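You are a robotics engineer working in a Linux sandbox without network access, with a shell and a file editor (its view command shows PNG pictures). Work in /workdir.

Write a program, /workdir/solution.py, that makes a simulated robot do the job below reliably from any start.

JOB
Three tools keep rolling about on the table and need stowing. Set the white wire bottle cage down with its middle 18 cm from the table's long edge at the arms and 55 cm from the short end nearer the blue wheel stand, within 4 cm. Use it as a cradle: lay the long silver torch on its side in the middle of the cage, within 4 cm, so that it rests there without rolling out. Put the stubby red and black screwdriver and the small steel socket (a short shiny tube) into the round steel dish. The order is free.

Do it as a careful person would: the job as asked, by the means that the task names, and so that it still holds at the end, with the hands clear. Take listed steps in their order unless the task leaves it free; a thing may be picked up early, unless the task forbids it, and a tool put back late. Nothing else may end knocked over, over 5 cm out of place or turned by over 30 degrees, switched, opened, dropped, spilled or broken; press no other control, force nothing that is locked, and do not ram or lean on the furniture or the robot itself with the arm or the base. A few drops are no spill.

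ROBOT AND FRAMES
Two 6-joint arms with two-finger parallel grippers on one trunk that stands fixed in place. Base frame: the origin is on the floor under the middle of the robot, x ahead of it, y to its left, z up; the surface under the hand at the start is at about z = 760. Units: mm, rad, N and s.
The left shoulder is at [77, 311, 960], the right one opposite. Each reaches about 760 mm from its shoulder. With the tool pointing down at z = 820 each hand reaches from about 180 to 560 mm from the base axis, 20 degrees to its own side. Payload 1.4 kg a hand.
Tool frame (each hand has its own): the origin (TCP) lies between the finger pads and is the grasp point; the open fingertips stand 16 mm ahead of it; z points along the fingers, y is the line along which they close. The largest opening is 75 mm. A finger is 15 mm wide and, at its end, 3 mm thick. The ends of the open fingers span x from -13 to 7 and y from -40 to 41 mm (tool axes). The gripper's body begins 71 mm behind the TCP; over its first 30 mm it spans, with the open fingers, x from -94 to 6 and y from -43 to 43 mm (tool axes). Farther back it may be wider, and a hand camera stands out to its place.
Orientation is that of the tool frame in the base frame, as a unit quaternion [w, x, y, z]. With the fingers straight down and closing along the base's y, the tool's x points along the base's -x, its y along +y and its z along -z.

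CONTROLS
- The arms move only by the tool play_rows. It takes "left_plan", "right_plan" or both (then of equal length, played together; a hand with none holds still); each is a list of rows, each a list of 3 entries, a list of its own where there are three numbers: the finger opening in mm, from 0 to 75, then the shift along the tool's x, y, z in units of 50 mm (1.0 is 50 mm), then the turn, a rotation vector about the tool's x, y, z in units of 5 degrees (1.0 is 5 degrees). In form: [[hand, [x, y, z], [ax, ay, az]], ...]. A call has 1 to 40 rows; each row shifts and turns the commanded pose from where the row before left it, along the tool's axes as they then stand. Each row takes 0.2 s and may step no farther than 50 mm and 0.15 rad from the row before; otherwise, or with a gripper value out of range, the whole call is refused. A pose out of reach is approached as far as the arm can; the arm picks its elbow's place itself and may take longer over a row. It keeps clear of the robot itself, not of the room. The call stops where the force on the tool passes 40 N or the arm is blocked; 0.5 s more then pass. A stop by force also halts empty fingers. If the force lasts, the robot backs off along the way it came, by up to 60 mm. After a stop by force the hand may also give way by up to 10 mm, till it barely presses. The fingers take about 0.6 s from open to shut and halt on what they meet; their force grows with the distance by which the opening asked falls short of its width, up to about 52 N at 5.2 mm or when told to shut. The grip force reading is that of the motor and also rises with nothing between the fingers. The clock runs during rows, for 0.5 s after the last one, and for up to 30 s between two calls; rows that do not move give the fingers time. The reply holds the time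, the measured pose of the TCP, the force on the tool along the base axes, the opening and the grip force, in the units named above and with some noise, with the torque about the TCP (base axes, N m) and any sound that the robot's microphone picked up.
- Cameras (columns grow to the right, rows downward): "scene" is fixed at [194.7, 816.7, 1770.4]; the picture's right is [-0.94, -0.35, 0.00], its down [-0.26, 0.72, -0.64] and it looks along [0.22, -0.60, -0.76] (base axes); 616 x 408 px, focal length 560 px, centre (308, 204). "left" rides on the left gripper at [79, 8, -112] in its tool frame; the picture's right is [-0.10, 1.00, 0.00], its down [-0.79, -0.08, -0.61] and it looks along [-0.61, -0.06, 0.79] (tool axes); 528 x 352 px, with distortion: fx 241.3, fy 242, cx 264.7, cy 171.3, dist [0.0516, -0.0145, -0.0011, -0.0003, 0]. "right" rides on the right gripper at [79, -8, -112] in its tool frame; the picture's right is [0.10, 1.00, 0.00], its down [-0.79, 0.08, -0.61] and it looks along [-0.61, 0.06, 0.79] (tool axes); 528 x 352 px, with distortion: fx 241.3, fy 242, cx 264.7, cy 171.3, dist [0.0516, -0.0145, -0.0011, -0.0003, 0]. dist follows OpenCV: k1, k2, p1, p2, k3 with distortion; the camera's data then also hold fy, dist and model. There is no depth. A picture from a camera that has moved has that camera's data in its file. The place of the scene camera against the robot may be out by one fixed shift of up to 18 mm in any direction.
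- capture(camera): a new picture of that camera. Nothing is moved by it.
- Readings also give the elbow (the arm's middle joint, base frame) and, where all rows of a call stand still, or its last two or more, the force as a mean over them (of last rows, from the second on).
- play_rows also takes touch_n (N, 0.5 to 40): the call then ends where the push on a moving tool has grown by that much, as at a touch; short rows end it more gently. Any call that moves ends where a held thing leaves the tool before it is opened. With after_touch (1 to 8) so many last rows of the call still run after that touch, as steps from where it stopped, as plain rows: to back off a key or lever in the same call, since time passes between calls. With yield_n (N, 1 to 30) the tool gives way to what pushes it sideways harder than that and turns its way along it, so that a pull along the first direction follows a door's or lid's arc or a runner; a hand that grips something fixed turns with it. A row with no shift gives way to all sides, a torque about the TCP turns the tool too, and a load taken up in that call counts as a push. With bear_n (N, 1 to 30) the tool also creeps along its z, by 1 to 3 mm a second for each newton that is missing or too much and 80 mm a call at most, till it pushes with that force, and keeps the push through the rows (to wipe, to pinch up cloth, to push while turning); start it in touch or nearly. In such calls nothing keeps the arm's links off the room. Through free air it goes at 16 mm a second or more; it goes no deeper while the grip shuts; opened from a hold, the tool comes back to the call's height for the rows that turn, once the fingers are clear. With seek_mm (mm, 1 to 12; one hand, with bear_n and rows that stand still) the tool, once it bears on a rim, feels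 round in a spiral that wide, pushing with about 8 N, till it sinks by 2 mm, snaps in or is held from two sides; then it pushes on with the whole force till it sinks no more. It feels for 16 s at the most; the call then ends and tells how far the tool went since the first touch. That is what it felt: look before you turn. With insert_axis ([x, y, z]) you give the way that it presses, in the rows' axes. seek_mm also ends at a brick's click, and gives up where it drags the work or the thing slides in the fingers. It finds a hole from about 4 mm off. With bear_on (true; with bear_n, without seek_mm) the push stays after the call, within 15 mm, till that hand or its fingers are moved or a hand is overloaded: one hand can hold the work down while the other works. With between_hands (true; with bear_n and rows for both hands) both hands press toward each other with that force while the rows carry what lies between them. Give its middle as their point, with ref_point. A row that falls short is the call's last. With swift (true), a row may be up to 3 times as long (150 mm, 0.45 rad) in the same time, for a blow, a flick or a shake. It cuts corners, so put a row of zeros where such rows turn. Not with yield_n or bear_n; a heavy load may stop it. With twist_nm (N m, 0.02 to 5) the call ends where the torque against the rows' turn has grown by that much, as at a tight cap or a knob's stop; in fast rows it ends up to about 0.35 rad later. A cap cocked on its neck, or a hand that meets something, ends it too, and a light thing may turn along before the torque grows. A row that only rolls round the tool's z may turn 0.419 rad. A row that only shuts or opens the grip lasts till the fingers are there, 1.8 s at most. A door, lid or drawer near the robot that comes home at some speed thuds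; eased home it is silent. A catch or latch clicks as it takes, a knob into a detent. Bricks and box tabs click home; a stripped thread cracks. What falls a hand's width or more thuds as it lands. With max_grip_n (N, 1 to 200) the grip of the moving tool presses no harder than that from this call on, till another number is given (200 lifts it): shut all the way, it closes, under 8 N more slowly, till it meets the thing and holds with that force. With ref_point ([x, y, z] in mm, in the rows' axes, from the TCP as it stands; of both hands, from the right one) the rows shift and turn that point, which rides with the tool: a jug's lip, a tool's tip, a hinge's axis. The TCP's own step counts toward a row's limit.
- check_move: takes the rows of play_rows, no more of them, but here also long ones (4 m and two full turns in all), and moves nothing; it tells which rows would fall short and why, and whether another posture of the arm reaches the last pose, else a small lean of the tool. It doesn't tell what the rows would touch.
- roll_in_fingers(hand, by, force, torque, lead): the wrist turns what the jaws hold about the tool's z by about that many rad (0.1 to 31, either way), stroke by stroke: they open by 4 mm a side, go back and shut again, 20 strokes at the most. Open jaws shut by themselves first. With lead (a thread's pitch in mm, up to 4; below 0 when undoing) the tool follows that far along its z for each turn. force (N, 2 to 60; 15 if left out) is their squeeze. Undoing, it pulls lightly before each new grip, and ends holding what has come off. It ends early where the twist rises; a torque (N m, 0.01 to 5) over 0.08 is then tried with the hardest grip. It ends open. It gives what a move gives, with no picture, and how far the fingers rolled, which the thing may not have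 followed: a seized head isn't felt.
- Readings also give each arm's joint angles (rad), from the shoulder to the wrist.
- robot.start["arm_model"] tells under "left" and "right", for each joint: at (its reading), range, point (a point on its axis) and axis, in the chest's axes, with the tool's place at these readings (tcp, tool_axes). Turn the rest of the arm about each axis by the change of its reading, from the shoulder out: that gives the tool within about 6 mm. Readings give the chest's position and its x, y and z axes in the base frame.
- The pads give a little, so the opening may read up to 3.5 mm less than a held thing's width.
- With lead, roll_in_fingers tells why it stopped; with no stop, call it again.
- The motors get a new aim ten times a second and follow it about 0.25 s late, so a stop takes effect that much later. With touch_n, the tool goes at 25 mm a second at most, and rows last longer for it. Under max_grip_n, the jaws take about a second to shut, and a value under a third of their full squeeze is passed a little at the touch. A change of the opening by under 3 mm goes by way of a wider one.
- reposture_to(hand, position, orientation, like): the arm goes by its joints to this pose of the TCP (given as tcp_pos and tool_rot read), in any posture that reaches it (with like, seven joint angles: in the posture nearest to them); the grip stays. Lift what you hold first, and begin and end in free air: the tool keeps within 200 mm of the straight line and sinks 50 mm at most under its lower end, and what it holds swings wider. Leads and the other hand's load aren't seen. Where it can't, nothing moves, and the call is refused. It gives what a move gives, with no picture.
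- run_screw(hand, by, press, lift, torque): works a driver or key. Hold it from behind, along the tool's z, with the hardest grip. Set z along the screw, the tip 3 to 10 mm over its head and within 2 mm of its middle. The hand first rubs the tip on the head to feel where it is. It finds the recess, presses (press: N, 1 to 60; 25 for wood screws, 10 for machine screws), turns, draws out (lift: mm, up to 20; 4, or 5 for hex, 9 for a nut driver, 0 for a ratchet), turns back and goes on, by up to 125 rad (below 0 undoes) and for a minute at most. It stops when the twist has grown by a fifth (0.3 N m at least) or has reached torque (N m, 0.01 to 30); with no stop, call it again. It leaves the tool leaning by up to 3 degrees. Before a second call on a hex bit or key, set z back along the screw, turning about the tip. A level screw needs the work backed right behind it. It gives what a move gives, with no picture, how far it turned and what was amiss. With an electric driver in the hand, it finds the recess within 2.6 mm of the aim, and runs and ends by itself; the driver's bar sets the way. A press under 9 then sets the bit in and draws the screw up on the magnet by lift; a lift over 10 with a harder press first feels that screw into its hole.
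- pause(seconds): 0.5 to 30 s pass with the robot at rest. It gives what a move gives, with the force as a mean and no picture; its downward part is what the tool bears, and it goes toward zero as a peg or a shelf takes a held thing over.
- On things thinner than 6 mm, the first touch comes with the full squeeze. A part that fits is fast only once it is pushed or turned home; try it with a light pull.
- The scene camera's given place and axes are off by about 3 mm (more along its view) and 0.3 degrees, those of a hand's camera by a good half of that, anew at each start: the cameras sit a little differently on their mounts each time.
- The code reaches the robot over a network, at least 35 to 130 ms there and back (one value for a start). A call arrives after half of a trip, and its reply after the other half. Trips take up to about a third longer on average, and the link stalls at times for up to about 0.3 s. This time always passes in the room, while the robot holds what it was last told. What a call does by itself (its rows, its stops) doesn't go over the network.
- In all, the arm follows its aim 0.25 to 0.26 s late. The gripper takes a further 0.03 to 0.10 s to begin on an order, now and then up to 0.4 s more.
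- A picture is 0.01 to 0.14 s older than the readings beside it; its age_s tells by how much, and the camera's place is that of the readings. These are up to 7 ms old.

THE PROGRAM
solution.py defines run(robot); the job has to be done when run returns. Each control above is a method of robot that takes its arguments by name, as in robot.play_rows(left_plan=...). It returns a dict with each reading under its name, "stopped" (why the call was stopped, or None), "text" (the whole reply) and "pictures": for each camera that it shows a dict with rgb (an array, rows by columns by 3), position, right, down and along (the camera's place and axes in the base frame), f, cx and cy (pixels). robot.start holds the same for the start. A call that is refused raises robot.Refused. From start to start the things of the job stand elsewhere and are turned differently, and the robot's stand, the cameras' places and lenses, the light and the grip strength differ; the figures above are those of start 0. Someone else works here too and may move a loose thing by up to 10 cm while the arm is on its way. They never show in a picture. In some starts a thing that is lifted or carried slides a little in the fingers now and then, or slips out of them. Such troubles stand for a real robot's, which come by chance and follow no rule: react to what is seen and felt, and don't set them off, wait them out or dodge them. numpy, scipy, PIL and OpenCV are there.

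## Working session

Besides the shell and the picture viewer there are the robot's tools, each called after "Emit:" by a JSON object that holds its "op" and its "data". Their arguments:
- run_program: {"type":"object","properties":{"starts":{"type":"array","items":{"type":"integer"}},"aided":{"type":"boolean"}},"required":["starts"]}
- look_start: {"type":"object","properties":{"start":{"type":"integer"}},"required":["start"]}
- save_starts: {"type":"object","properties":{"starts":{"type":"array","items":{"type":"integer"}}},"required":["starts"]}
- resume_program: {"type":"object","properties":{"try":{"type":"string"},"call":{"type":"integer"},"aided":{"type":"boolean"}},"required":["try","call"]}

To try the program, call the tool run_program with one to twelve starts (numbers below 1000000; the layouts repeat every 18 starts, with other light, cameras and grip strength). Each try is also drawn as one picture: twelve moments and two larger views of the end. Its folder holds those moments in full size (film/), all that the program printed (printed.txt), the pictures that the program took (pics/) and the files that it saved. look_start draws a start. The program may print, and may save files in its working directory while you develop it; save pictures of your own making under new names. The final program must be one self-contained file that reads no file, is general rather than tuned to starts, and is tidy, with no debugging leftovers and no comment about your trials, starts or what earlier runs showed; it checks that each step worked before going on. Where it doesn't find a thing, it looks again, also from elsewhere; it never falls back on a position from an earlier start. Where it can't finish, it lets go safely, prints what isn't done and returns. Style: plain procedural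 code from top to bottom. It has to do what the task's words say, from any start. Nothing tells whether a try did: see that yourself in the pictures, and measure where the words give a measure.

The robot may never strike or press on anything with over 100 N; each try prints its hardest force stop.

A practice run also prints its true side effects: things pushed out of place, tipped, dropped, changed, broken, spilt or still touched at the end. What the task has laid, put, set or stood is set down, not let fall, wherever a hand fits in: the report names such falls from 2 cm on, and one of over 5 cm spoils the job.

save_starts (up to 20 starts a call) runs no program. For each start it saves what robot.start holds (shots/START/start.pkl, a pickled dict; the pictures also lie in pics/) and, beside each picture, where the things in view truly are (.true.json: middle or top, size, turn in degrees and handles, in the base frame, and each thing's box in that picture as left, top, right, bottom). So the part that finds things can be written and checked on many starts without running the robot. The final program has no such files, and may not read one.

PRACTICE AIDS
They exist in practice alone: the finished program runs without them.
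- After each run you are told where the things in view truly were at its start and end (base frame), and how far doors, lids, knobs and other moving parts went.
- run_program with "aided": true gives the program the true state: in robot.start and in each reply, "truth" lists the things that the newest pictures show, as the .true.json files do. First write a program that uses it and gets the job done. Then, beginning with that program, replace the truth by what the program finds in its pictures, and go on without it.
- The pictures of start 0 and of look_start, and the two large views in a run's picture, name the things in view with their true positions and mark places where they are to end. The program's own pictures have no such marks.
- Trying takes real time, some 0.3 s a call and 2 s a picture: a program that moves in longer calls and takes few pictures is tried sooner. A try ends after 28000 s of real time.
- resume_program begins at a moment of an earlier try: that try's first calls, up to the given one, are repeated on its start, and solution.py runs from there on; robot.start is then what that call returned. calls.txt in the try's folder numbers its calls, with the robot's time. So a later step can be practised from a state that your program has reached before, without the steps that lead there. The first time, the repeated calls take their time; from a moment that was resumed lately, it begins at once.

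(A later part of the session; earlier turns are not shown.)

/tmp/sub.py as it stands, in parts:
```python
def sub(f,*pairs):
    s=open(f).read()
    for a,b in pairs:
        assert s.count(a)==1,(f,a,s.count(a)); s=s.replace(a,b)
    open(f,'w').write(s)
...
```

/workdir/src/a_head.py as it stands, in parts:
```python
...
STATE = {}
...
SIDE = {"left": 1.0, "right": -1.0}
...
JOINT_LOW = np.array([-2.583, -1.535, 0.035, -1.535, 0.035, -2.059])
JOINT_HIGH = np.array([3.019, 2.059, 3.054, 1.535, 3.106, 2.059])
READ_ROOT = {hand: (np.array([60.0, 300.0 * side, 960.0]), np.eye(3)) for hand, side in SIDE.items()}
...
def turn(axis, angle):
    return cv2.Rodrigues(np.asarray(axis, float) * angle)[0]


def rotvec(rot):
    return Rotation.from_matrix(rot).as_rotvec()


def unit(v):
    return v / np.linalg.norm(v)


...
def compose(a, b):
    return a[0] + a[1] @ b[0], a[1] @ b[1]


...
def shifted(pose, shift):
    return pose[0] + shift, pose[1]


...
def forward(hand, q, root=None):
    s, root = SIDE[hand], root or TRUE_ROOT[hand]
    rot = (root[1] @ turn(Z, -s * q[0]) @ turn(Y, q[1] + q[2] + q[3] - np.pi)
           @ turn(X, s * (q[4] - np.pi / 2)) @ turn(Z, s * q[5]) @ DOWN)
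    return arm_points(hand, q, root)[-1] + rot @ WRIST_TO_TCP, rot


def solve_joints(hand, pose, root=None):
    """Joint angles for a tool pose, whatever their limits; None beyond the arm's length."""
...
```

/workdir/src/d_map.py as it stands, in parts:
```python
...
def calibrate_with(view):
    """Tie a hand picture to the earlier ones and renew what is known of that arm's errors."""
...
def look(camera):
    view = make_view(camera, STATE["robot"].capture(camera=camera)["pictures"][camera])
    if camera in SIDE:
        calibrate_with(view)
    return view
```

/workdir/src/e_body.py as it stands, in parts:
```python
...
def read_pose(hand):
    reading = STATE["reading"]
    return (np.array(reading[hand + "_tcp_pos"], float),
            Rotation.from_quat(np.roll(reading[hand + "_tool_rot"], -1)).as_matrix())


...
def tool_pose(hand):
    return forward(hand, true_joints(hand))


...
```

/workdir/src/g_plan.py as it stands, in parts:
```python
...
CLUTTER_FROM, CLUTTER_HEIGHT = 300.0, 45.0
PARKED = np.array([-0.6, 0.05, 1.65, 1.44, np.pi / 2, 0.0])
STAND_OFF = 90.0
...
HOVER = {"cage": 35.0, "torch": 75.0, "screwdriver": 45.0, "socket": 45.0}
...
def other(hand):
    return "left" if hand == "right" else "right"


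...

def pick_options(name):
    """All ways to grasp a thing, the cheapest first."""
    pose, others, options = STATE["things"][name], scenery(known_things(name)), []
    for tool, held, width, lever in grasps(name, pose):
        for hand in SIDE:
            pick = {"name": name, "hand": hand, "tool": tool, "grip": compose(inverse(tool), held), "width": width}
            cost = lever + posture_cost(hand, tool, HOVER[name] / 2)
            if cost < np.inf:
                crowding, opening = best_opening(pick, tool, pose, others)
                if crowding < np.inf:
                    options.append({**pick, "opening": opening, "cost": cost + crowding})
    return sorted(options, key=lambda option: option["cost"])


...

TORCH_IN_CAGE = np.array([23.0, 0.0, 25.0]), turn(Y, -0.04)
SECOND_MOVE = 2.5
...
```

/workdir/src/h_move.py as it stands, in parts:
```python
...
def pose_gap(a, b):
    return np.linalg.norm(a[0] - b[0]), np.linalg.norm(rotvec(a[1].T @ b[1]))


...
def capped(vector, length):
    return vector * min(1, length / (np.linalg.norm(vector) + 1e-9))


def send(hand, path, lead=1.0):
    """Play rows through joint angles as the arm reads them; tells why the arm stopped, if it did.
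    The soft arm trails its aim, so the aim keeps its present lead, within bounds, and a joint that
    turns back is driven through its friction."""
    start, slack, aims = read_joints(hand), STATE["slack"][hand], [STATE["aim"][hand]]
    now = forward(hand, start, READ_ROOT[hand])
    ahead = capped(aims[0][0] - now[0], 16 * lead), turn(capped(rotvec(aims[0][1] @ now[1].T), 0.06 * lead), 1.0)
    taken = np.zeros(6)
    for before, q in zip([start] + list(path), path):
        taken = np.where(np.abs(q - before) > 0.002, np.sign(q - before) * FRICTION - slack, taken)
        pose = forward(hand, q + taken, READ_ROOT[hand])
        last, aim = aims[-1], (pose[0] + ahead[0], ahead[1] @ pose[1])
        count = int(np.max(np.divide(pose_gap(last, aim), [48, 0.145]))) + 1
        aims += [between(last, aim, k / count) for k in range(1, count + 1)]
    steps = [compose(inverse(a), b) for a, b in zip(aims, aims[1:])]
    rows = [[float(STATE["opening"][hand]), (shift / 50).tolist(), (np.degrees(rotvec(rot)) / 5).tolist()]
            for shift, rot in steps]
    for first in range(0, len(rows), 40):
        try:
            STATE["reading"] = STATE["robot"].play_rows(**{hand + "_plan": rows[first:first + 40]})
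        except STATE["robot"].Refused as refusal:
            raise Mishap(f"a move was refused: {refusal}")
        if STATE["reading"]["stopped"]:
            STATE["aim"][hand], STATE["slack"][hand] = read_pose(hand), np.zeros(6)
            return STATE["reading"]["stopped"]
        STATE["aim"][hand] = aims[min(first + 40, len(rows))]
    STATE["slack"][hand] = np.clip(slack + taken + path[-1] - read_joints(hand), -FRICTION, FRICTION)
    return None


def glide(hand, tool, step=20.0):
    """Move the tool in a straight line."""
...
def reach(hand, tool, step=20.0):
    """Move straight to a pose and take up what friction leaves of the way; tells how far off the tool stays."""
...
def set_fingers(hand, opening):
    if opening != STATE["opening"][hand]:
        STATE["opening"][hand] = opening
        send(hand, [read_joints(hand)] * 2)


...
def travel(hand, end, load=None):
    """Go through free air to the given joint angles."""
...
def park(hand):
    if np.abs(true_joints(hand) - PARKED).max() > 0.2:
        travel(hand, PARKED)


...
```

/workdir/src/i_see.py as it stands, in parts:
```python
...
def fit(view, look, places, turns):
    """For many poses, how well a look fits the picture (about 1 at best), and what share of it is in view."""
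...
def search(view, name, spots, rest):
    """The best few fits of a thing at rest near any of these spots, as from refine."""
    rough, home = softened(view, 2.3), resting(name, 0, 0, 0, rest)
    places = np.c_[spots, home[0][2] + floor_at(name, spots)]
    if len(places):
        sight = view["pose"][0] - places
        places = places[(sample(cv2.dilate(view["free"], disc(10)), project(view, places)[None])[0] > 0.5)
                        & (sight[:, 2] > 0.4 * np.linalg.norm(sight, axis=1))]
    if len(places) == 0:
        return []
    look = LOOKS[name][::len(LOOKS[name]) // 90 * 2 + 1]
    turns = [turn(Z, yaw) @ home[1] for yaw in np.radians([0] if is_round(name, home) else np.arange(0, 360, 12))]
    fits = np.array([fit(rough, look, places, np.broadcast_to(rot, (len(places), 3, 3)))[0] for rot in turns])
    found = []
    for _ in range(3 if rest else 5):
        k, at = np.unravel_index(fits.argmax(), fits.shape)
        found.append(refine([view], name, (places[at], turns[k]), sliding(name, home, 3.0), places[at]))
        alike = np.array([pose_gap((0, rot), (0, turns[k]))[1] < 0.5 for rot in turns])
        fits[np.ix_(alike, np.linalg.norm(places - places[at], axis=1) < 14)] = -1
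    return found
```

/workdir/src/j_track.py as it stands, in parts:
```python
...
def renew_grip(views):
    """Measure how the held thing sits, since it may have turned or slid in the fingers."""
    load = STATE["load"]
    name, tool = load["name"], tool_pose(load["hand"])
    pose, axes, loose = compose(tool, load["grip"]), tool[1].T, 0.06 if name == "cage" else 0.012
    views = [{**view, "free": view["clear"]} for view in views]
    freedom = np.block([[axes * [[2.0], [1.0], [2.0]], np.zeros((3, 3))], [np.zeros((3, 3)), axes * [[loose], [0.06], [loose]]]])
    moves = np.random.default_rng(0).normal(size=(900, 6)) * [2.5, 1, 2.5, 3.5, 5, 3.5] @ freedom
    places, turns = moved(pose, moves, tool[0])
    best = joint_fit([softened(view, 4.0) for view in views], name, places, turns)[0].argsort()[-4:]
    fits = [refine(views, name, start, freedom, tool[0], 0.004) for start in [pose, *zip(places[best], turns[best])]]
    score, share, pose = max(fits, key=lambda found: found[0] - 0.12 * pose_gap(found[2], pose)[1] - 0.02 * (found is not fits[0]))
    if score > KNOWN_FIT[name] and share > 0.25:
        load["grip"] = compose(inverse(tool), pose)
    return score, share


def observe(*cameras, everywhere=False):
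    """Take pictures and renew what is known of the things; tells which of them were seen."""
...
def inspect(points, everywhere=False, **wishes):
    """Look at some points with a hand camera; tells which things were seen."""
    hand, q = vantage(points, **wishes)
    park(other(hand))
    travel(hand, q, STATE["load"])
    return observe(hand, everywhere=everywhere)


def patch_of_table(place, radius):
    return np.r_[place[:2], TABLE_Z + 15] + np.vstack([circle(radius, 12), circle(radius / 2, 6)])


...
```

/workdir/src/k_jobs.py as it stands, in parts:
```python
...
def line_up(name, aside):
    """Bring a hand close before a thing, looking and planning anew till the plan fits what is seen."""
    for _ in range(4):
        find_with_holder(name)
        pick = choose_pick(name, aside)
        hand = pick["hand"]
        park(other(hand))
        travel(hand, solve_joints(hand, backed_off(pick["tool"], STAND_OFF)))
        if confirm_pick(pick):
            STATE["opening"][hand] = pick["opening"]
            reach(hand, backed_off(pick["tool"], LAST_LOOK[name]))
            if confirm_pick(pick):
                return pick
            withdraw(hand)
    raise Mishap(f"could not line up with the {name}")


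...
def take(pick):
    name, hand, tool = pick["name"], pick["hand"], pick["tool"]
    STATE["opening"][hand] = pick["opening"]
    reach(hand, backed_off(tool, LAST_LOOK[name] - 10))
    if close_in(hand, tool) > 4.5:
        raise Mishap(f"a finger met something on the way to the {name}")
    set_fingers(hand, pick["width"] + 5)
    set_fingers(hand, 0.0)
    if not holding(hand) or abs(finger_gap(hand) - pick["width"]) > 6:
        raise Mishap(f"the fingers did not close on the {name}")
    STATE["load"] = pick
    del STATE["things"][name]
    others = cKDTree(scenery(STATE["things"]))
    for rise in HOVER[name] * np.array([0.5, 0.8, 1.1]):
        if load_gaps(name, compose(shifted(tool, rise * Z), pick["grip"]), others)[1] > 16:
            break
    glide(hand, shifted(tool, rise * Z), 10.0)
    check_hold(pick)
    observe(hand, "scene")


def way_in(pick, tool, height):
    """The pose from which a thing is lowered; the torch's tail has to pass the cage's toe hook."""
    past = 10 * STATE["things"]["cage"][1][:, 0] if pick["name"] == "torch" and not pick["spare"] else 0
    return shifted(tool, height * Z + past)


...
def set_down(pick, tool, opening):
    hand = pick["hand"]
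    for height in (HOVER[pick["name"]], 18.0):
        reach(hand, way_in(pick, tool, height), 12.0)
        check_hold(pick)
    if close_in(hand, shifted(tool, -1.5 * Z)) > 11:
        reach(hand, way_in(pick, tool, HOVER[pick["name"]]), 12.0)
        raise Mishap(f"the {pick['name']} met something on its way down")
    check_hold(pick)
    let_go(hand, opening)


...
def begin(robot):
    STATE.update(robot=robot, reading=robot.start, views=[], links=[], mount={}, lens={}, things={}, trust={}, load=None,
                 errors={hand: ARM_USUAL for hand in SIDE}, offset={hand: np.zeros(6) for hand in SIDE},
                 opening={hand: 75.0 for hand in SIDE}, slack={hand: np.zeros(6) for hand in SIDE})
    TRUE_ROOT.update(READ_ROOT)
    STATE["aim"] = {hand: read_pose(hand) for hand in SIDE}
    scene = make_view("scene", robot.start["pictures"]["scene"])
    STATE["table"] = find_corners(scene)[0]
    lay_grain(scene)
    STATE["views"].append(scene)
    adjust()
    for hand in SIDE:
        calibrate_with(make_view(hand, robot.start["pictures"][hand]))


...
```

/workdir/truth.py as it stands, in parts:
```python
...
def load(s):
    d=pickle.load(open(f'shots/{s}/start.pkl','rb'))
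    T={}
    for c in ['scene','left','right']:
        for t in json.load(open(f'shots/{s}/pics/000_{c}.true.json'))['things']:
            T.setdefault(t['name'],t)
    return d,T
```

```bash
cd /workdir; cat t_det.py t_feat.py t_stat.py mkdata.py sub.py; ls -la data; du -sh data runs
```

```text
"""t_det.py names data...: global search on every view vs truth"""
from dev import *
STEP={'cage':7,'torch':8,'screwdriver':7,'dish':5,'socket':3.5}
def draw(w,name,pose,im,col,k=1):
    L=LOOKS[name]; L=L[L[:,13]>0]; P=carry(pose,L[:,:3]); T=L[:,3:6]@pose[1].T; s=P-w['pose'][0]; a=np.cross(T,s); a/=np.linalg.norm(a,axis=1)[:,None]
    f=np.minimum((s*(L[:,7:10]@pose[1].T)).sum(1),(s*(L[:,10:13]@pose[1].T)).sum(1))<=0
    for p in (project(w,P+L[:,6:7]*a)[f]+0.5)*k-0.5: cv2.circle(im,(int(p[0]*16),int(p[1]*16)),12,col,-1,cv2.LINE_AA,4)
def crop(w,name,pose,text,size=200):
    k=3; im=cv2.resize(w['rgb'][:,:,::-1],None,fx=k,fy=k,interpolation=cv2.INTER_CUBIC); draw(w,name,pose,im,(255,0,255),k)
    c=pose[0]+(25*Z if name in('cage','dish') else 0); p=project(w,c)*k; r={'socket':30,'screwdriver':70}.get(name,110)*k*w['matrix'][0,0]/((c-w['pose'][0])@w['pose'][1][:,2])
    r=min(abs(r),900); im=cv2.resize(cv2.getRectSubPix(im,(int(2*r),int(2*r)),tuple(p)),(size,size),interpolation=cv2.INTER_AREA); cv2.putText(im,text,(2,12),0,0.42,(0,0,255),1); return im
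def views(names):
    for n in names:
        for i,w in enumerate(pickle.load(open(f'data/{n}.pkl','rb'))):
            STATE['table']=w['table']; w['free']=w['free']*masked(w,[box_corners(BEAM*[1,0.1,1])+y*Y for y in np.arange(-387,388,86)]); w['clear']=w['clear'].astype(np.float32); add_cues(w); w['id']=f'{n}:{i}'; yield w
if __name__=='__main__':
    R=[]
    for w in views(sys.argv[3:]):
        T=true_things(w['truth'])
        for name in sys.argv[1].split(','):
            if w['load'] and w['load']['name']==name: continue
            st=STEP[name]; g=np.mgrid[150:1150:st,0:330:st].reshape(2,-1).T; spots=table_point(g[:,:1],g[:,1:]); t=time.time()
            f,sh,pose=search(w,name,spots); t=time.time()-t
            err=np.full(3,999.); tf=(0,0)
            if name in T:
                err=np.r_[(pose[0]-T[name][0])[:2],0 if is_round(name,pose) else np.degrees(rotvec(pose[1]@T[name][1].T)[2])]
                tf=search(w,name,T[name][0][:2]+np.mgrid[-21:22:3,-21:22:3].reshape(2,-1).T)[:2]
            R.append(dict(id=w['id'],cam=w['camera'],name=name,f=f,sh=sh,err=err,t=t,tf=tf,im=crop(w,name,pose,'%s %.2f %.2f'%(w['id'][-9:],f,sh))))
    pickle.dump(R,open(sys.argv[2],'wb'))
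from t_det import *
def around(z,r,w,n=16): return probes(z*X+r*np.roll(circle(1.0,n),1,axis=1),X,w)
cp,cd=cage_wires(7.0); hi=cp[:,2]>12
def cg(m,w,o): return np.vstack([probes(cp[m],cd[m],w,s) for s in {o,-o}])
out=circle(1.0,48); iw=(DISH_RIM_RADIUS-DISH_FLOOR_RADIUS)*Z-(DISH_RIM-DISH_FLOOR)*out
def ring(x,r,w,*a,_r=ring): return _r(x,r,w*EDGE,*a)
GR={'torch':dict(e_bar=band('torch',-78,22,EDGE,1),e_head=band('torch',28,79,EDGE,1),tail=ring(-81,14,1,-1),head=ring(82,21.5,1,1),
    g_bar=band('torch',-74,-8,GREY,.5),g_head=band('torch',42,76,GREY,.8),g_hin=band('torch',30,76,GREY,.3),g_out=band('torch',-74,20,GREY,1,3.5),g_out2=band('torch',42,78,GREY,1,5),k_out=band('torch',-78,78,BLACK,1,6),b_out=band('torch',-78,78,BUSY,1,8),e_out=band('torch',-78,10,EDGE,1,7.5),
    k_in=band('torch',26,78,BLACK,.4),k_in2=band('torch',-74,-12,BLACK,.4),switch=probes(np.array([[x,y,17.] for x in(4,7.5,11) for y in(3,6)])-2*Z,X,BLACK),sw_b=probes(np.array([[x,y,17.] for x in(0,15) for y in(-2,2)]),Y,EDGE),e_mid=band('torch',42,78,EDGE,.3)),
 'screwdriver':dict(e_h=band('screwdriver',-36,4,EDGE,1),e_s=band('screwdriver',12,44,EDGE,1),r_cap=coat('screwdriver',-43,-39,RED),r_col=coat('screwdriver',-2,4,RED),k=coat('screwdriver',-31,-12,BLACK),r_mid=coat('screwdriver',-31,-12,RED),r_out=band('screwdriver',-44,4,RED,1,5),k_out=band('screwdriver',-44,44,BLACK,1,6),ring1=ring(-37,17,1),ring2=ring(-5,12.5,1),ring3=ring(6.5,12,1,1),tip=band('screwdriver',36,43,BLACK,0),shaft=band('screwdriver',14,30,GREY,0),e_so=band('screwdriver',20,44,EDGE,1,6)),
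 'socket':dict(outer=ring(14,9,1,1,20),inner=ring(14,6.8,1,1,20),side=band('socket',-11,11,EDGE,1),foot=ring(-14,9,1,-1),g=band('socket',13,14,GREY,.5),k=band('socket',13,14,BLACK,.5),gring=around(14,8,GREY),b_out=around(10,19,BUSY),g_out=around(10,16,GREY),k_out=around(10,16,BLACK),k_body=band('socket',-10,-3,BLACK,.4),g_body=band('socket',-10,-3,GREY,.4),busy=around(14,8,BUSY)),
 'cage':dict(g_hi=cg(hi,GREY,0),g_lo=cg(~hi,GREY,0),e_hi=cg(hi,EDGE,WIRE),e_lo=cg(~hi,EDGE,WIRE),go_hi=cg(hi,GREY,7),eo_hi=cg(hi,EDGE,8),k_hi=cg(hi,BLACK,0),k_lo=cg(~hi,BLACK,0),ko=cg(hi,BLACK,7),b=cg(hi,BUSY,8),plate=probes(np.outer(np.arange(-30,31,10),X)+4*Z,X,GREY)),
 'dish':dict(rim=dish_look()[0],floor=dish_look()[1],calm=probes(40*out+14*Z,X,BUSY),g=probes(40*out+14*Z,X,GREY))}
if __name__=='__main__':
    R=[]
    for w in views(sys.argv[2:]):
        T=true_things(w['truth']); free=cv2.erode(w['free'].astype(np.float32),disc(1))
        for name in LOOKS:
            w['free']=free
            if not(w['load'] and w['load']['name']==name):
                st=STEP[name]; g=np.mgrid[100:1200:st,0:350:st].reshape(2,-1).T; C=search(w,name,table_point(g[:,:1],g[:,1:]))
                if name in T: C+=search(w,name,T[name][0][:2]+np.mgrid[-12:13:3,-12:13:3].reshape(2,-1).T)[:2]
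                for f,sh,pose in C:
                    err=np.r_[(pose[0]-T[name][0])[:2],0 if is_round(name,pose) else np.degrees(rotvec(pose[1]@T[name][1].T)[2])] if name in T else np.full(3,999.)
                    F=[fit(w,g.astype(np.float32),pose[0][None],pose[1][None]) for g in GR[name].values()]
                    R.append(dict(id=w['id'],cam=w['camera'],name=name,f=f,sh=sh,err=err,pose=pose,F=np.nan_to_num([a[0]*(0.75*b[0]+0.25)/(0.75*sh+0.25) for a,b in F]),known=name in T))
                best=[c for c in C if name in T and np.linalg.norm((c[2][0]-T[name][0])[:2])<20 and c[1]>0.5]
                if name in T and name!='cage': free=free*masked(w,slices(name,max(best,key=lambda c:c[0])[2] if best else T[name]))
    pickle.dump(R,open(sys.argv[1],'wb'))
from t_det import *
R=sum([pickle.load(open(f,'rb')) for f in ('/tmp/f1.pkl','/tmp/f2.pkl')],[])
for name in LOOKS:
  for sc in (0,1):
    A=[r for r in R if r['name']==name and r['sh']>0.55 and (r['cam']=='scene')==sc and r['id'].split(':')[0] not in('53','56','64','67','61')]
    best={}
    for r in A:
        if np.hypot(*r['err'][:2])<14 and abs(r['err'][2])<12 and r['f']>best.get(r['id'],{'f':-9})['f']: best[r['id']]=r
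    P=[r for r in best.values() if r['sh']>0.65]; N=[r for r in A if r['known'] and(np.hypot(*r['err'][:2])>25 or abs(r['err'][2])>30)]
    far=sorted([r for r in N if np.hypot(*r['err'][:2])>70],key=lambda r:-r['f']); Ps={r['id']:r['f'] for r in P}
    E=np.array([r['err'] for r in P]); L=np.array([r['err'][:2]@r['pose'][1][:2,:2] for r in P])
    print(name,'scene' if sc else 'hand',len(P),'pos',np.percentile([r['f'] for r in P],[0,3,10,25,50]),'far',np.array([r['f'] for r in far[:21]])[[0,1,2,5,10]],'beaten',sorted({r['id'] for r in N if r['f']>Ps.get(r['id'],99)}),'sd',E.std(0),L.mean(0))
    if not sc: pickle.dump(sorted(P,key=lambda r:r['f'])[:4]+far[:4],open(f'/tmp/w_{name}.pkl','wb'))
from dev import *
import os
os.makedirs('data',exist_ok=True)
for run in sys.argv[1:]:
    V=replay(run) if '_' in run else start_views(int(run))
    for w in V:
        w['free']=w['free'].astype(np.uint8); w['clear']=w['clear'].astype(np.uint8); del w['grey']
    pickle.dump(V,open(f'data/{run}.pkl','wb'))
    T={}
    for w in V: T={**w['truth'],**T}
    tt=true_table(T['table front strip']); STATE['table']=find_corners(STATE['views'][0])[0]
    print(run,len(V),'links',len(STATE['links']),'goal err',cage_goal()-(tt[0]+550*tt[1]+180*tt[2]),'scene',STATE['views'][0]['error']*[1,1,1,1000,1000,1000],*[(STATE['errors'][h]*np.r_[[1000]*6,[1]*6,1000,1000]).round().astype(int) for h in SIDE])
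def sub(f,*pairs):
    s=open(f).read()
    for a,b in pairs:
        assert s.count(a)==1,(f,a,s.count(a)); s=s.replace(a,b)
    open(f,'w').write(s)
def cut(f,a,b,new):
    s=open(f).read(); i=s.index(a); j=s.index(b,i) if b else len(s); open(f,'w').write(s[:i]+new+s[j:])
total 415768
drwxr-xr-x  2 agent agent     4096 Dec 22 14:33 .
drwxr-xr-x 10 agent agent     4096 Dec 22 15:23 ..
-rw-r--r--  1 agent agent  3119578 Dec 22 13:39 0.pkl
-rw-r--r--  1 agent agent 11524062 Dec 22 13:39 009_start3.pkl
-rw-r--r--  1 agent agent 10592151 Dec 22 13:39 011_start18.pkl
-rw-r--r--  1 agent agent 15583388 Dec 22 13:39 012_start3.pkl
-rw-r--r--  1 agent agent 15583902 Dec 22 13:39 012_start41.pkl
-rw-r--r--  1 agent agent 15584242 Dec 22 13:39 012_start6.pkl
-rw-r--r--  1 agent agent 34280710 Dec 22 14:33 013_start15.pkl
-rw-r--r--  1 agent agent 33629989 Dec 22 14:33 013_start18.pkl
-rw-r--r--  1 agent agent 45470083 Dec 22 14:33 013_start3.pkl
-rw-r--r--  1 agent agent  3119296 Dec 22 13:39 1.pkl
-rw-r--r--  1 agent agent  3119597 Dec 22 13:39 10.pkl
-rw-r--r--  1 agent agent  3119108 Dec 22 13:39 11.pkl
-rw-r--r--  1 agent agent  3119519 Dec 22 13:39 12.pkl
-rw-r--r--  1 agent agent  3119586 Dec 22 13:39 13.pkl
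-rw-r--r--  1 agent agent  3119599 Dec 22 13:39 14.pkl
-rw-r--r--  1 agent agent  3119575 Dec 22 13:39 15.pkl
-rw-r--r--  1 agent agent  3119596 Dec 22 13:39 16.pkl
-rw-r--r--  1 agent agent  3119482 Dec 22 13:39 17.pkl
-rw-r--r--  1 agent agent  3118818 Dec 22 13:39 18.pkl
-rw-r--r--  1 agent agent  3118976 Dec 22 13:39 19.pkl
-rw-r--r--  1 agent agent  3119481 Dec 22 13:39 2.pkl
-rw-r--r--  1 agent agent  3119119 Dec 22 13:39 20.pkl
-rw-r--r--  1 agent agent  3119459 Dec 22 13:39 21.pkl
-rw-r--r--  1 agent agent  3119601 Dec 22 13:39 22.pkl
-rw-r--r--  1 agent agent  3119119 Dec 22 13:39 23.pkl
-rw-r--r--  1 agent agent  3119566 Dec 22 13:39 24.pkl
-rw-r--r--  1 agent agent  3119597 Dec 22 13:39 25.pkl
-rw-r--r--  1 agent agent  3119589 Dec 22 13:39 26.pkl
-rw-r--r--  1 agent agent  3119596 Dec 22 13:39 27.pkl
-rw-r--r--  1 agent agent  3119596 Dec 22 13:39 28.pkl
-rw-r--r--  1 agent agent  3119247 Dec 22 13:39 29.pkl
-rw-r--r--  1 agent agent  3119593 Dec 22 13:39 3.pkl
-rw-r--r--  1 agent agent  3119582 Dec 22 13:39 30.pkl
-rw-r--r--  1 agent agent  3119603 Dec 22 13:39 31.pkl
-rw-r--r--  1 agent agent  3119596 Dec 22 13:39 32.pkl
-rw-r--r--  1 agent agent  3119619 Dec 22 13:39 33.pkl
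-rw-r--r--  1 agent agent  3119580 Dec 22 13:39 34.pkl
-rw-r--r--  1 agent agent  3119637 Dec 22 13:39 35.pkl
-rw-r--r--  1 agent agent  3119603 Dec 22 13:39 36.pkl
-rw-r--r--  1 agent agent  3118975 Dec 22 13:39 37.pkl
-rw-r--r--  1 agent agent  3119578 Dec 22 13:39 38.pkl
-rw-r--r--  1 agent agent  3119597 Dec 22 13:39 39.pkl
-rw-r--r--  1 agent agent  3119589 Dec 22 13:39 4.pkl
-rw-r--r--  1 agent agent  3119588 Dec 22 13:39 40.pkl
-rw-r--r--  1 agent agent  3119095 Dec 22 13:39 41.pkl
-rw-r--r--  1 agent agent  3119697 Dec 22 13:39 42.pkl
-rw-r--r--  1 agent agent  3119112 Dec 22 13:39 43.pkl
-rw-r--r--  1 agent agent  3119135 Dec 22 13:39 44.pkl
-rw-r--r--  1 agent agent  3119536 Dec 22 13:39 45.pkl
-rw-r--r--  1 agent agent  3119110 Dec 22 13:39 46.pkl
-rw-r--r--  1 agent agent  3119264 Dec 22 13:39 47.pkl
-rw-r--r--  1 agent agent  3119500 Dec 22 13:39 48.pkl
-rw-r--r--  1 agent agent  3119603 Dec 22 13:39 49.pkl
-rw-r--r--  1 agent agent  3119259 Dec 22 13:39 5.pkl
-rw-r--r--  1 agent agent  3119312 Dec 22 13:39 50.pkl
-rw-r--r--  1 agent agent  3119123 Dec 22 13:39 51.pkl
-rw-r--r--  1 agent agent  3119522 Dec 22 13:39 52.pkl
-rw-r--r--  1 agent agent  3119698 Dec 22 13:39 53.pkl
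-rw-r--r--  1 agent agent  3119332 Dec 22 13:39 54.pkl
-rw-r--r--  1 agent agent  3119120 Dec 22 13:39 55.pkl
-rw-r--r--  1 agent agent  3119497 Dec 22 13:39 56.pkl
-rw-r--r--  1 agent agent  3119445 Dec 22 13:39 57.pkl
-rw-r--r--  1 agent agent  3119581 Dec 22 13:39 58.pkl
-rw-r--r--  1 agent agent  3119454 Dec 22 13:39 59.pkl
-rw-r--r--  1 agent agent  3119483 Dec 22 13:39 6.pkl
-rw-r--r--  1 agent agent  3119681 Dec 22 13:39 60.pkl
-rw-r--r--  1 agent agent  3119580 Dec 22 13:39 61.pkl
-rw-r--r--  1 agent agent  3119136 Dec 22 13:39 62.pkl
-rw-r--r--  1 agent agent  3119595 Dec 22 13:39 63.pkl
-rw-r--r--  1 agent agent  3119179 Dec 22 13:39 64.pkl
-rw-r--r--  1 agent agent  3119109 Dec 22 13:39 65.pkl
-rw-r--r--  1 agent agent  3119134 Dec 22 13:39 66.pkl
-rw-r--r--  1 agent agent  3119594 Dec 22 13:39 67.pkl
-rw-r--r--  1 agent agent  3119592 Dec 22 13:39 68.pkl
-rw-r--r--  1 agent agent  3119115 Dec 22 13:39 69.pkl
-rw-r--r--  1 agent agent  3119593 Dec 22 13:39 7.pkl
-rw-r--r--  1 agent agent  3119312 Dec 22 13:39 70.pkl
-rw-r--r--  1 agent agent  3119617 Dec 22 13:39 71.pkl
-rw-r--r--  1 agent agent  3119342 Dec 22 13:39 72.pkl
-rw-r--r--  1 agent agent  3118897 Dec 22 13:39 73.pkl
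-rw-r--r--  1 agent agent  3119499 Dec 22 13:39 74.pkl
-rw-r--r--  1 agent agent  3119119 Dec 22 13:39 75.pkl
-rw-r--r--  1 agent agent  3119314 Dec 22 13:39 76.pkl
-rw-r--r--  1 agent agent  3119454 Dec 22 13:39 77.pkl
-rw-r--r--  1 agent agent  3119594 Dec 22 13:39 8.pkl
-rw-r--r--  1 agent agent  3119596 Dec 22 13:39 9.pkl
-rw-r--r--  1 agent agent    12725 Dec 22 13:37 gauge.pk
407M	data
828M	runs
```

```bash
cd /workdir; python - <<'E'
from sub import *
sub('src/h_move.py',
('''def send(hand, path, lead=1.0):''','''def within_range(hand, pose, q):
    """A pose to aim at, or the nearest that the joints allow; q is a posture close to it."""
    exact = solve_joints(hand, pose, READ_ROOT[hand])
    return forward(hand, np.clip(q if exact is None else exact, JOINT_LOW + 0.015, JOINT_HIGH - 0.015), READ_ROOT[hand])


def send(hand, path, lead=1.0):'''),
('''    ahead = capped(aims[0][0] - now[0], 16 * lead), turn(capped(rotvec(aims[0][1] @ now[1].T), 0.06 * lead), 1.0)
''','''    most = lead * max(16.0, 0.035 * np.linalg.norm(now[0] - READ_ROOT[hand][0]))
    ahead = capped(aims[0][0] - now[0], most), turn(capped(rotvec(aims[0][1] @ now[1].T), 0.06 * lead), 1.0)
'''),
('''        last, aim = aims[-1], (pose[0] + ahead[0], ahead[1] @ pose[1])
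''','''        last, aim = aims[-1], within_range(hand, (pose[0] + ahead[0], ahead[1] @ pose[1]), q)
'''),
('''        if STATE["reading"]["stopped"]:
            STATE["aim"][hand], STATE["slack"][hand] = read_pose(hand), np.zeros(6)
            return STATE["reading"]["stopped"]
''','''        if STATE["reading"]["stopped"] or "out of reach" in STATE["reading"]["text"]:
            STATE["aim"][hand], STATE["slack"][hand] = read_pose(hand), np.zeros(6)
            return STATE["reading"]["stopped"] or "out of reach"
'''))
sub('src/g_plan.py',
('PARKED = np.array([-0.6, 0.05, 1.65, 1.44, np.pi / 2, 0.0])','PARKED = np.array([-0.6, 0.05, 1.65, 1.34, np.pi / 2, 0.0])'),
('''def pick_options(name):
    """All ways to grasp a thing, the cheapest first."""
''','''def repeat_cost(hand, tool):
    """A grasp that has been tried in vain gives way to a different one."""
    apart = [pose_gap(tool, pick["tool"]) for pick in STATE["tried"] if pick["hand"] == hand]
    return sum(shift < 25 and angle < 0.6 for shift, angle in apart)


def pick_options(name):
    """All ways to grasp a thing, the cheapest first."""
'''),
('''"cost": cost + crowding})''','''"cost": cost + crowding + repeat_cost(hand, tool)})'''),
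('np.array([23.0, 0.0, 25.0])','np.array([21.0, 0.0, 25.5])'))
sub('src/k_jobs.py',
('''        hand = pick["hand"]
        park(other(hand))
''','''        hand = pick["hand"]
        STATE["tried"].append({"hand": hand, "tool": pick["tool"]})
        park(other(hand))
'''),
('''    STATE["load"] = pick
    del''','''    STATE["load"] = pick
    STATE["tried"].pop()
    del'''),
('''    past = 10 * STATE["things"]["cage"][1][:, 0] if pick["name"] == "torch" and not pick["spare"] else 0
    return shifted(tool, height * Z + past)
''','''    if pick["name"] == "torch" and not pick["spare"]:
        tool = shifted(tool, np.interp(height, [12, 26], [0, 12]) * STATE["things"]["cage"][1][:, 0])
    return shifted(tool, height * Z)
'''),
('''    for height in (HOVER[pick["name"]], 18.0):
''','''    for height in (HOVER[pick["name"]], 26.0, 12.0) if pick["name"] == "torch" else (HOVER[pick["name"]], 18.0):
'''),
('''things={}, trust={}, load=None,''','''things={}, trust={}, tried=[], load=None,'''))
sub('src/d_map.py',
('''    if camera in SIDE:
        calibrate_with(view)
    return view
''','''    if camera in SIDE:
        calibrate_with(view)
    return dict(view)
'''))
sub('src/i_see.py',
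('''    fits = np.array([fit(rough, look, places, np.broadcast_to(rot, (len(places), 3, 3)))[0] for rot in turns])
''','''    batches = np.array_split(places, len(places) // 1000 + 1)
    fits = np.array([np.concatenate([fit(rough, look, batch, np.broadcast_to(rot, (len(batch), 3, 3)))[0]
                                     for batch in batches]) for rot in turns])
'''))
sub('src/j_track.py',
('''    pose, axes, loose = compose(tool, load["grip"]), tool[1].T, 0.06 if name == "cage" else 0.012
''','''    pose, axes = compose(tool, load["grip"]), tool[1].T
    play = np.array({"cage": [0.06, 0.06, 0.06], "socket": [0.012, 0.012, 0.012]}.get(name, [0.012, 0.06, 0.012]))
'''),
('''axes * [[loose], [0.06], [loose]]]])''','''axes * play[:, None]]])'''))
E
cat > devsrc/spoil.py <<'E'

_survey = survey
def survey():
    _survey()
    pose = STATE["things"]["socket"]; pick = pick_options("socket")[0]; hand = pick["hand"]
    tool = shifted(pick["tool"], 0 * Z); park(other(hand))
    way = unit(tool[1][:, 1] * [1, 1, 0]); 
    if way @ np.r_[STATE["table"][2], 0] < 0: way = -way
    tip = pose[0] + 7 * Z - 24 * way
    t0 = tip - 16 * tool[1][:, 2], tool[1]
    travel(hand, solve_joints(hand, shifted(t0, 80 * Z))); set_fingers(hand, 0.5); reach(hand, t0); glide(hand, shifted(t0, 30 * way), 4.0)
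    glide(hand, shifted(tool_pose(hand), 80 * Z)); set_fingers(hand, 75.0)
    spot = pose[0] + 20 * way
    shun = []
    for k in range(5):
        inspect(patch_of_table(spot, 60), shun=shun, distances=[(150., 200., 260., 320., 400.)[k]]); shun.append(STATE["views"][-1]["pose"][0])
        observe("scene")
E
./build.sh devsrc/spoil.py devsrc/log.py; python - <<'E'
import sys; sys.path.insert(0,'/workdir')
from truth import load
print([s for s in range(78) if load(s)[1].get('13 mm socket',{}).get('tilt',0)>5])
E
```

```text
1771 solution.py
[]
```

Emit:
{"op": "run_program", "data": {"starts": [2,5,12,14], "aided": true}}

```text
start 2: the program ran to its end; ended at 264 s after 164 calls; force stops 0; side effects: none; picture: runs/015_start2/film.png
truly, at the start (base frame, mm): bottle cage middle [466.0, 554.0, 794.0], turned -118.0 degrees; table front strip top [365.0, 340.0, 760.0], turned -90.0 degrees; torch middle [286.0, 286.0, 782.0], turned 79.0 degrees; stubby screwdriver middle [265.0, 125.0, 776.0], turned -105.0 degrees; parts dish top [426.0, 118.0, 774.0], turned 174.0 degrees; 13 mm socket middle [271.0, -96.0, 774.0], turned 122.0 degrees; steel parts dish middle [426.0, 118.0, 781.0], turned 174.0 degrees; bell lever middle [576.0, 468.0, 777.0], turned to -0.0 degrees (shut 0.0, open 20.0); worn brake pad middle [576.0, 7.0, 765.0], turned -100.0 degrees; bicycle bell middle [624.0, 485.0, 782.0], turned -70.0 degrees; tyre lever middle [610.0, 385.0, 764.0], turned 8.0 degrees; left pedal spindle middle [592.0, 75.0, 772.0], turned to -0.0 degrees (shut 0.0, open 360.0); tyre lever middle [604.0, 349.0, 764.0], turned 1.0 degrees; 16-tooth sprocket middle [580.0, -110.0, 761.0], turned -90.0 degrees; left pedal middle [580.0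, 130.0, 772.0], turned -78.0 degrees; tyre lever middle [598.0, 312.0, 764.0], turned -6.0 degrees
truly, at the end (base frame, mm): bottle cage middle [423.0, 349.0, 794.0], turned -108.0 degrees; table front strip top [365.0, 340.0, 760.0], turned -90.0 degrees; torch middle [416.0, 327.0, 786.0], turned -108.0 degrees; stubby screwdriver middle [435.0, 110.0, 790.0], turned -100.0 degrees; parts dish top [426.0, 118.0, 774.0], turned 174.0 degrees; 13 mm socket middle [396.0, 119.0, 788.0], turned -139.0 degrees; derailleur cage middle [522.0, -460.0, 806.0], slid to -0.0 (shut 0.0, open 12.0); derailleur clamp band middle [536.0, -399.0, 790.0], turned to 0.0 degrees (shut 0.0, open 100.0); front derailleur middle [536.0, -426.0, 782.0], turned -90.0 degrees; saddle middle [529.0, -620.0, 793.0], turned -167.0 degrees; gear tray middle [541.0, -390.0, 777.0], turned 170.0 degrees; jockey wheel middle [524.0, -326.0, 767.0], turned -70.0 degrees; bell lever middle [576.0, 468.0, 777.0], turned to -0.0 degrees (shut 0.0, open 20.0); bicycle bell middle [624.0, 485.0, 782.0], turned -70.0 degrees; jockey wheel middle [594.0, -332.0, 767.0], turned -90.0 degrees; tyre lever middle [610.0, 385.0, 764.0], turned 8.0 degrees
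truly, parts that move: bell lever turns from 0 (shut) to 20 (open) degrees: -0 at the start, -0 to -0 on the way, -0 at the end; left pedal spindle turns from 0 (shut) to 360 (open) degrees: -0 at the start, -0 to -0 on the way, -0 at the end; derailleur cage slides from 0 (shut) to 12 (open) mm: -0 at the start, -0 to -0 on the way, -0 at the end; derailleur clamp band turns from 0 (shut) to 100 (open) degrees: 0 at the start, 0 to 0 on the way, 0 at the end; derailleur cable arm turns from 0 (shut) to 25 (open) degrees: -0 at the start, -0 to -0 on the way, -0 at the end; lamp key slides from 0 (shut) to 2 (open) mm: -0 at the start, -0 to -0 on the way, -0 at the end; right pedal spindle turns from 0 (shut) to 360 (open) degrees: -0 at the start, -0 to -0 on the way, -0 at the end
Trouble: no place to look from.

start 5: the program ran to its end; ended at 44 s after 12 calls; force stops 0; side effects: none; picture: runs/015_start5/film.png
truly, at the start (base frame, mm): bottle cage middle [615.0, 172.0, 794.0], turned -126.0 degrees; table front strip top [499.0, 53.0, 760.0], turned -135.0 degrees; torch middle [421.0, 84.0, 782.0], turned 55.0 degrees; stubby screwdriver middle [266.0, -55.0, 776.0], turned 103.0 degrees; parts dish top [409.0, -139.0, 774.0], turned -40.0 degrees; 13 mm socket middle [192.0, -102.0, 774.0], turned -104.0 degrees; steel parts dish middle [409.0, -139.0, 781.0], turned -40.0 degrees; worn brake pad middle [412.0, -331.0, 765.0], turned -145.0 degrees; left pedal middle [502.0, -247.0, 772.0], turned -123.0 degrees; left pedal spindle middle [472.0, -294.0, 772.0], turned to -0.0 degrees (shut 0.0, open 360.0); new brake pad middle [453.0, -374.0, 765.0], turned -136.0 degrees; 16-tooth sprocket middle [332.0, -417.0, 761.0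], turned -135.0 degrees; tyre lever middle [643.0, -132.0, 764.0], turned -51.0 degrees
truly, at the end (base frame, mm): bottle cage middle [615.0, 172.0, 794.0], turned -126.0 degrees; table front strip top [499.0, 53.0, 760.0], turned -135.0 degrees; torch middle [421.0, 84.0, 782.0], turned 55.0 degrees; stubby screwdriver middle [266.0, -55.0, 776.0], turned 103.0 degrees; parts dish top [409.0, -139.0, 774.0], turned -40.0 degrees; 13 mm socket middle [192.0, -102.0, 774.0], turned -104.0 degrees; 16-tooth sprocket middle [332.0, -417.0, 761.0], turned -135.0 degrees; worn brake pad middle [412.0, -331.0, 765.0], turned -145.0 degrees; steel parts dish middle [409.0, -139.0, 781.0], turned -40.0 degrees; jockey wheel middle [140.0, -530.0, 767.0], turned -115.0 degrees; new brake pad middle [453.0, -374.0, 765.0], turned -136.0 degrees; left pedal spindle middle [472.0, -294.0, 772.0], turned to -0.0 degrees (shut 0.0, open 360.0); jockey wheel middle [185.0, -584.0, 767.0], turned -135.0 degrees; 18-tooth sprocket middle [407.0, -477.0, 761.0], turned -115.0 degrees; gear tray middle [107.0, -587.0, 777.0], turned 125.0 degrees; left pedal middle [502.0, -247.0, 772.0], turned -123.0 degrees
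truly, parts that move: left pedal spindle turns from 0 (shut) to 360 (open) degrees: -0 at the start, -0 to -0 on the way, -0 at the end; bell lever turns from 0 (shut) to 20 (open) degrees: -0 at the start, -0 to -0 on the way, -0 at the end; right pedal spindle turns from 0 (shut) to 360 (open) degrees: -0 at the start, -0 to -0 on the way, -0 at the end
Traceback (most recent call last):
  File "solution.py", line 1767, in run
    _run(_Spy(robot))
    ~~~~^^^^^^^^^^^^^
  File "solution.py", line 1678, in run
    attempt(survey)
    ~~~~~~~^^^^^^^^
  File "solution.py", line 1591, in attempt
    step()
    ~~~~^^
  File "solution.py", line 1700, in survey
    pose = STATE["things"]["socket"]; pick = pick_options("socket")[0]; hand = pick["hand"]
           ~~~~~~~~~~~~~~~^^^^^^^^^^
KeyError: 'socket'

start 12: the program ran to its end; ended at 273 s after 173 calls; force stops 0; side effects: none; picture: runs/015_start12/film.png
truly, at the start (base frame, mm): bottle cage middle [417.0, 572.0, 794.0], turned -88.0 degrees; table front strip top [365.0, 340.0, 760.0], turned -90.0 degrees; torch middle [281.0, 290.0, 782.0], turned -100.0 degrees; stubby screwdriver middle [287.0, 126.0, 776.0], turned 92.0 degrees; parts dish top [439.0, 122.0, 774.0], turned -176.0 degrees; 13 mm socket middle [379.0, -126.0, 774.0], turned 172.0 degrees; jockey wheel middle [524.0, -326.0, 767.0], turned -70.0 degrees; gear tray middle [541.0, -390.0, 777.0], turned 170.0 degrees; derailleur cage middle [522.0, -460.0, 806.0], slid to -0.0 (shut 0.0, open 12.0); front derailleur middle [536.0, -426.0, 782.0], turned -90.0 degrees; jockey wheel middle [594.0, -332.0, 767.0], turned -90.0 degrees; 16-tooth sprocket middle [580.0, -110.0, 761.0], turned -90.0 degrees;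 saddle middle [529.0, -620.0, 793.0], turned -167.0 degrees; 18-tooth sprocket middle [675.0, -100.0, 761.0], turned -70.0 degrees; worn brake pad middle [576.0, 7.0, 765.0], turned -100.0 degrees; new brake pad middle [635.0, 6.0, 765.0], turned -91.0 degrees
truly, at the end (base frame, mm): bottle cage middle [422.0, 351.0, 794.0], turned -95.0 degrees; table front strip top [365.0, 340.0, 760.0], turned -90.0 degrees; torch middle [421.0, 327.0, 787.0], turned -96.0 degrees; stubby screwdriver middle [449.0, 134.0, 790.0], turned 101.0 degrees; parts dish top [439.0, 122.0, 774.0], turned -176.0 degrees; 13 mm socket middle [408.0, 123.0, 788.0], turned 178.0 degrees; derailleur cage middle [522.0, -460.0, 806.0], slid to -0.0 (shut 0.0, open 12.0); derailleur clamp band middle [536.0, -399.0, 790.0], turned to 0.0 degrees (shut 0.0, open 100.0); front derailleur middle [536.0, -426.0, 782.0], turned -90.0 degrees; saddle middle [529.0, -620.0, 793.0], turned -167.0 degrees; gear tray middle [541.0, -390.0, 777.0], turned 170.0 degrees; jockey wheel middle [524.0, -326.0, 767.0], turned -70.0 degrees; bell lever middle [576.0, 468.0, 777.0], turned to -0.0 degrees (shut 0.0, open 20.0); jockey wheel middle [594.0, -332.0, 767.0], turned -90.0 degrees; bicycle bell middle [624.0, 485.0, 782.0], turned -70.0 degrees; tyre lever middle [610.0, 385.0, 764.0], turned 8.0 degrees
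truly, parts that move: derailleur cage slides from 0 (shut) to 12 (open) mm: -0 at the start, -0 to -0 on the way, -0 at the end; bell lever turns from 0 (shut) to 20 (open) degrees: -0 at the start, -0 to -0 on the way, -0 at the end; lamp key slides from 0 (shut) to 2 (open) mm: -0 at the start, -0 to -0 on the way, -0 at the end; left pedal spindle turns from 0 (shut) to 360 (open) degrees: -0 at the start, -0 to -0 on the way, -0 at the end; right pedal spindle turns from 0 (shut) to 360 (open) degrees: -0 at the start, -0 to -0 on the way, -0 at the end; derailleur clamp band turns from 0 (shut) to 100 (open) degrees: 0 at the start, 0 to 0 on the way, 0 at the end; derailleur cable arm turns from 0 (shut) to 25 (open) degrees: -0 at the start, -0 to -0 on the way, -0 at the end
Trouble: no place to look from.

start 14: the program ran to its end; ended at 264 s after 169 calls; force stops 0; side effects: none; picture: runs/015_start14/film.png
truly, at the start (base frame, mm): bottle cage middle [643.0, 223.0, 794.0], turned -166.0 degrees; table front strip top [534.0, 18.0, 760.0], turned -135.0 degrees; torch middle [460.0, 35.0, 782.0], turned -135.0 degrees; stubby screwdriver middle [261.0, -176.0, 776.0], turned 42.0 degrees; parts dish top [442.0, -159.0, 774.0], turned -135.0 degrees; 13 mm socket middle [243.0, -328.0, 774.0], turned 107.0 degrees; steel parts dish middle [442.0, -159.0, 781.0], turned -135.0 degrees; worn brake pad middle [448.0, -367.0, 765.0], turned -145.0 degrees; left pedal spindle middle [507.0, -330.0, 772.0], turned to -0.0 degrees (shut 0.0, open 360.0); left pedal middle [537.0, -283.0, 772.0], turned -123.0 degrees; 16-tooth sprocket middle [368.0, -452.0, 761.0], turned -135.0 degrees; new brake pad middle [489.0, -409.0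, 765.0], turned -136.0 degrees; right pedal spindle middle [578.0, -387.0, 772.0], turned to -0.0 degrees (shut 0.0, open 360.0); worn brake pad middle [533.0, -456.0, 765.0], turned -127.0 degrees; 18-tooth sprocket middle [442.0, -513.0, 761.0], turned -115.0 degrees; right pedal middle [622.0, -353.0, 772.0], turned -143.0 degrees
truly, at the end (base frame, mm): bottle cage middle [580.0, -17.0, 794.0], turned 167.0 degrees; table front strip top [534.0, 18.0, 760.0], turned -135.0 degrees; torch middle [557.0, -11.0, 787.0], turned 168.0 degrees; stubby screwdriver middle [430.0, -155.0, 790.0], turned 100.0 degrees; parts dish top [442.0, -159.0, 774.0], turned -135.0 degrees; 13 mm socket middle [472.0, -162.0, 788.0], turned 45.0 degrees; 16-tooth sprocket middle [368.0, -452.0, 761.0], turned -135.0 degrees; jockey wheel middle [176.0, -565.0, 767.0], turned -115.0 degrees; jockey wheel middle [221.0, -620.0, 767.0], turned -135.0 degrees; 18-tooth sprocket middle [442.0, -513.0, 761.0], turned -115.0 degrees; worn brake pad middle [448.0, -367.0, 765.0], turned -145.0 degrees; derailleur clamp band middle [133.0, -626.0, 790.0], turned to 0.0 degrees (shut 0.0, open 100.0); gear tray middle [142.0, -623.0, 777.0], turned 125.0 degrees; new brake pad middle [489.0, -409.0, 765.0], turned -136.0 degrees; front derailleur middle [113.0, -645.0, 782.0], turned -135.0 degrees; derailleur cage middle [79.0, -659.0, 806.0], slid to -0.0 (shut 0.0, open 12.0)
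truly, parts that move: left pedal spindle turns from 0 (shut) to 360 (open) degrees: -0 at the start, -0 to -0 on the way, -0 at the end; right pedal spindle turns from 0 (shut) to 360 (open) degrees: -0 at the start, -0 to -0 on the way, -0 at the end; derailleur cage slides from 0 (shut) to 12 (open) mm: -0 at the start, -0 to -0 on the way, -0 at the end; bell lever turns from 0 (shut) to 20 (open) degrees: -0 at the start, -0 to -0 on the way, -0 at the end; derailleur clamp band turns from 0 (shut) to 100 (open) degrees: 0 at the start, 0 to 0 on the way, 0 at the end
Trouble: no place to look from.
```

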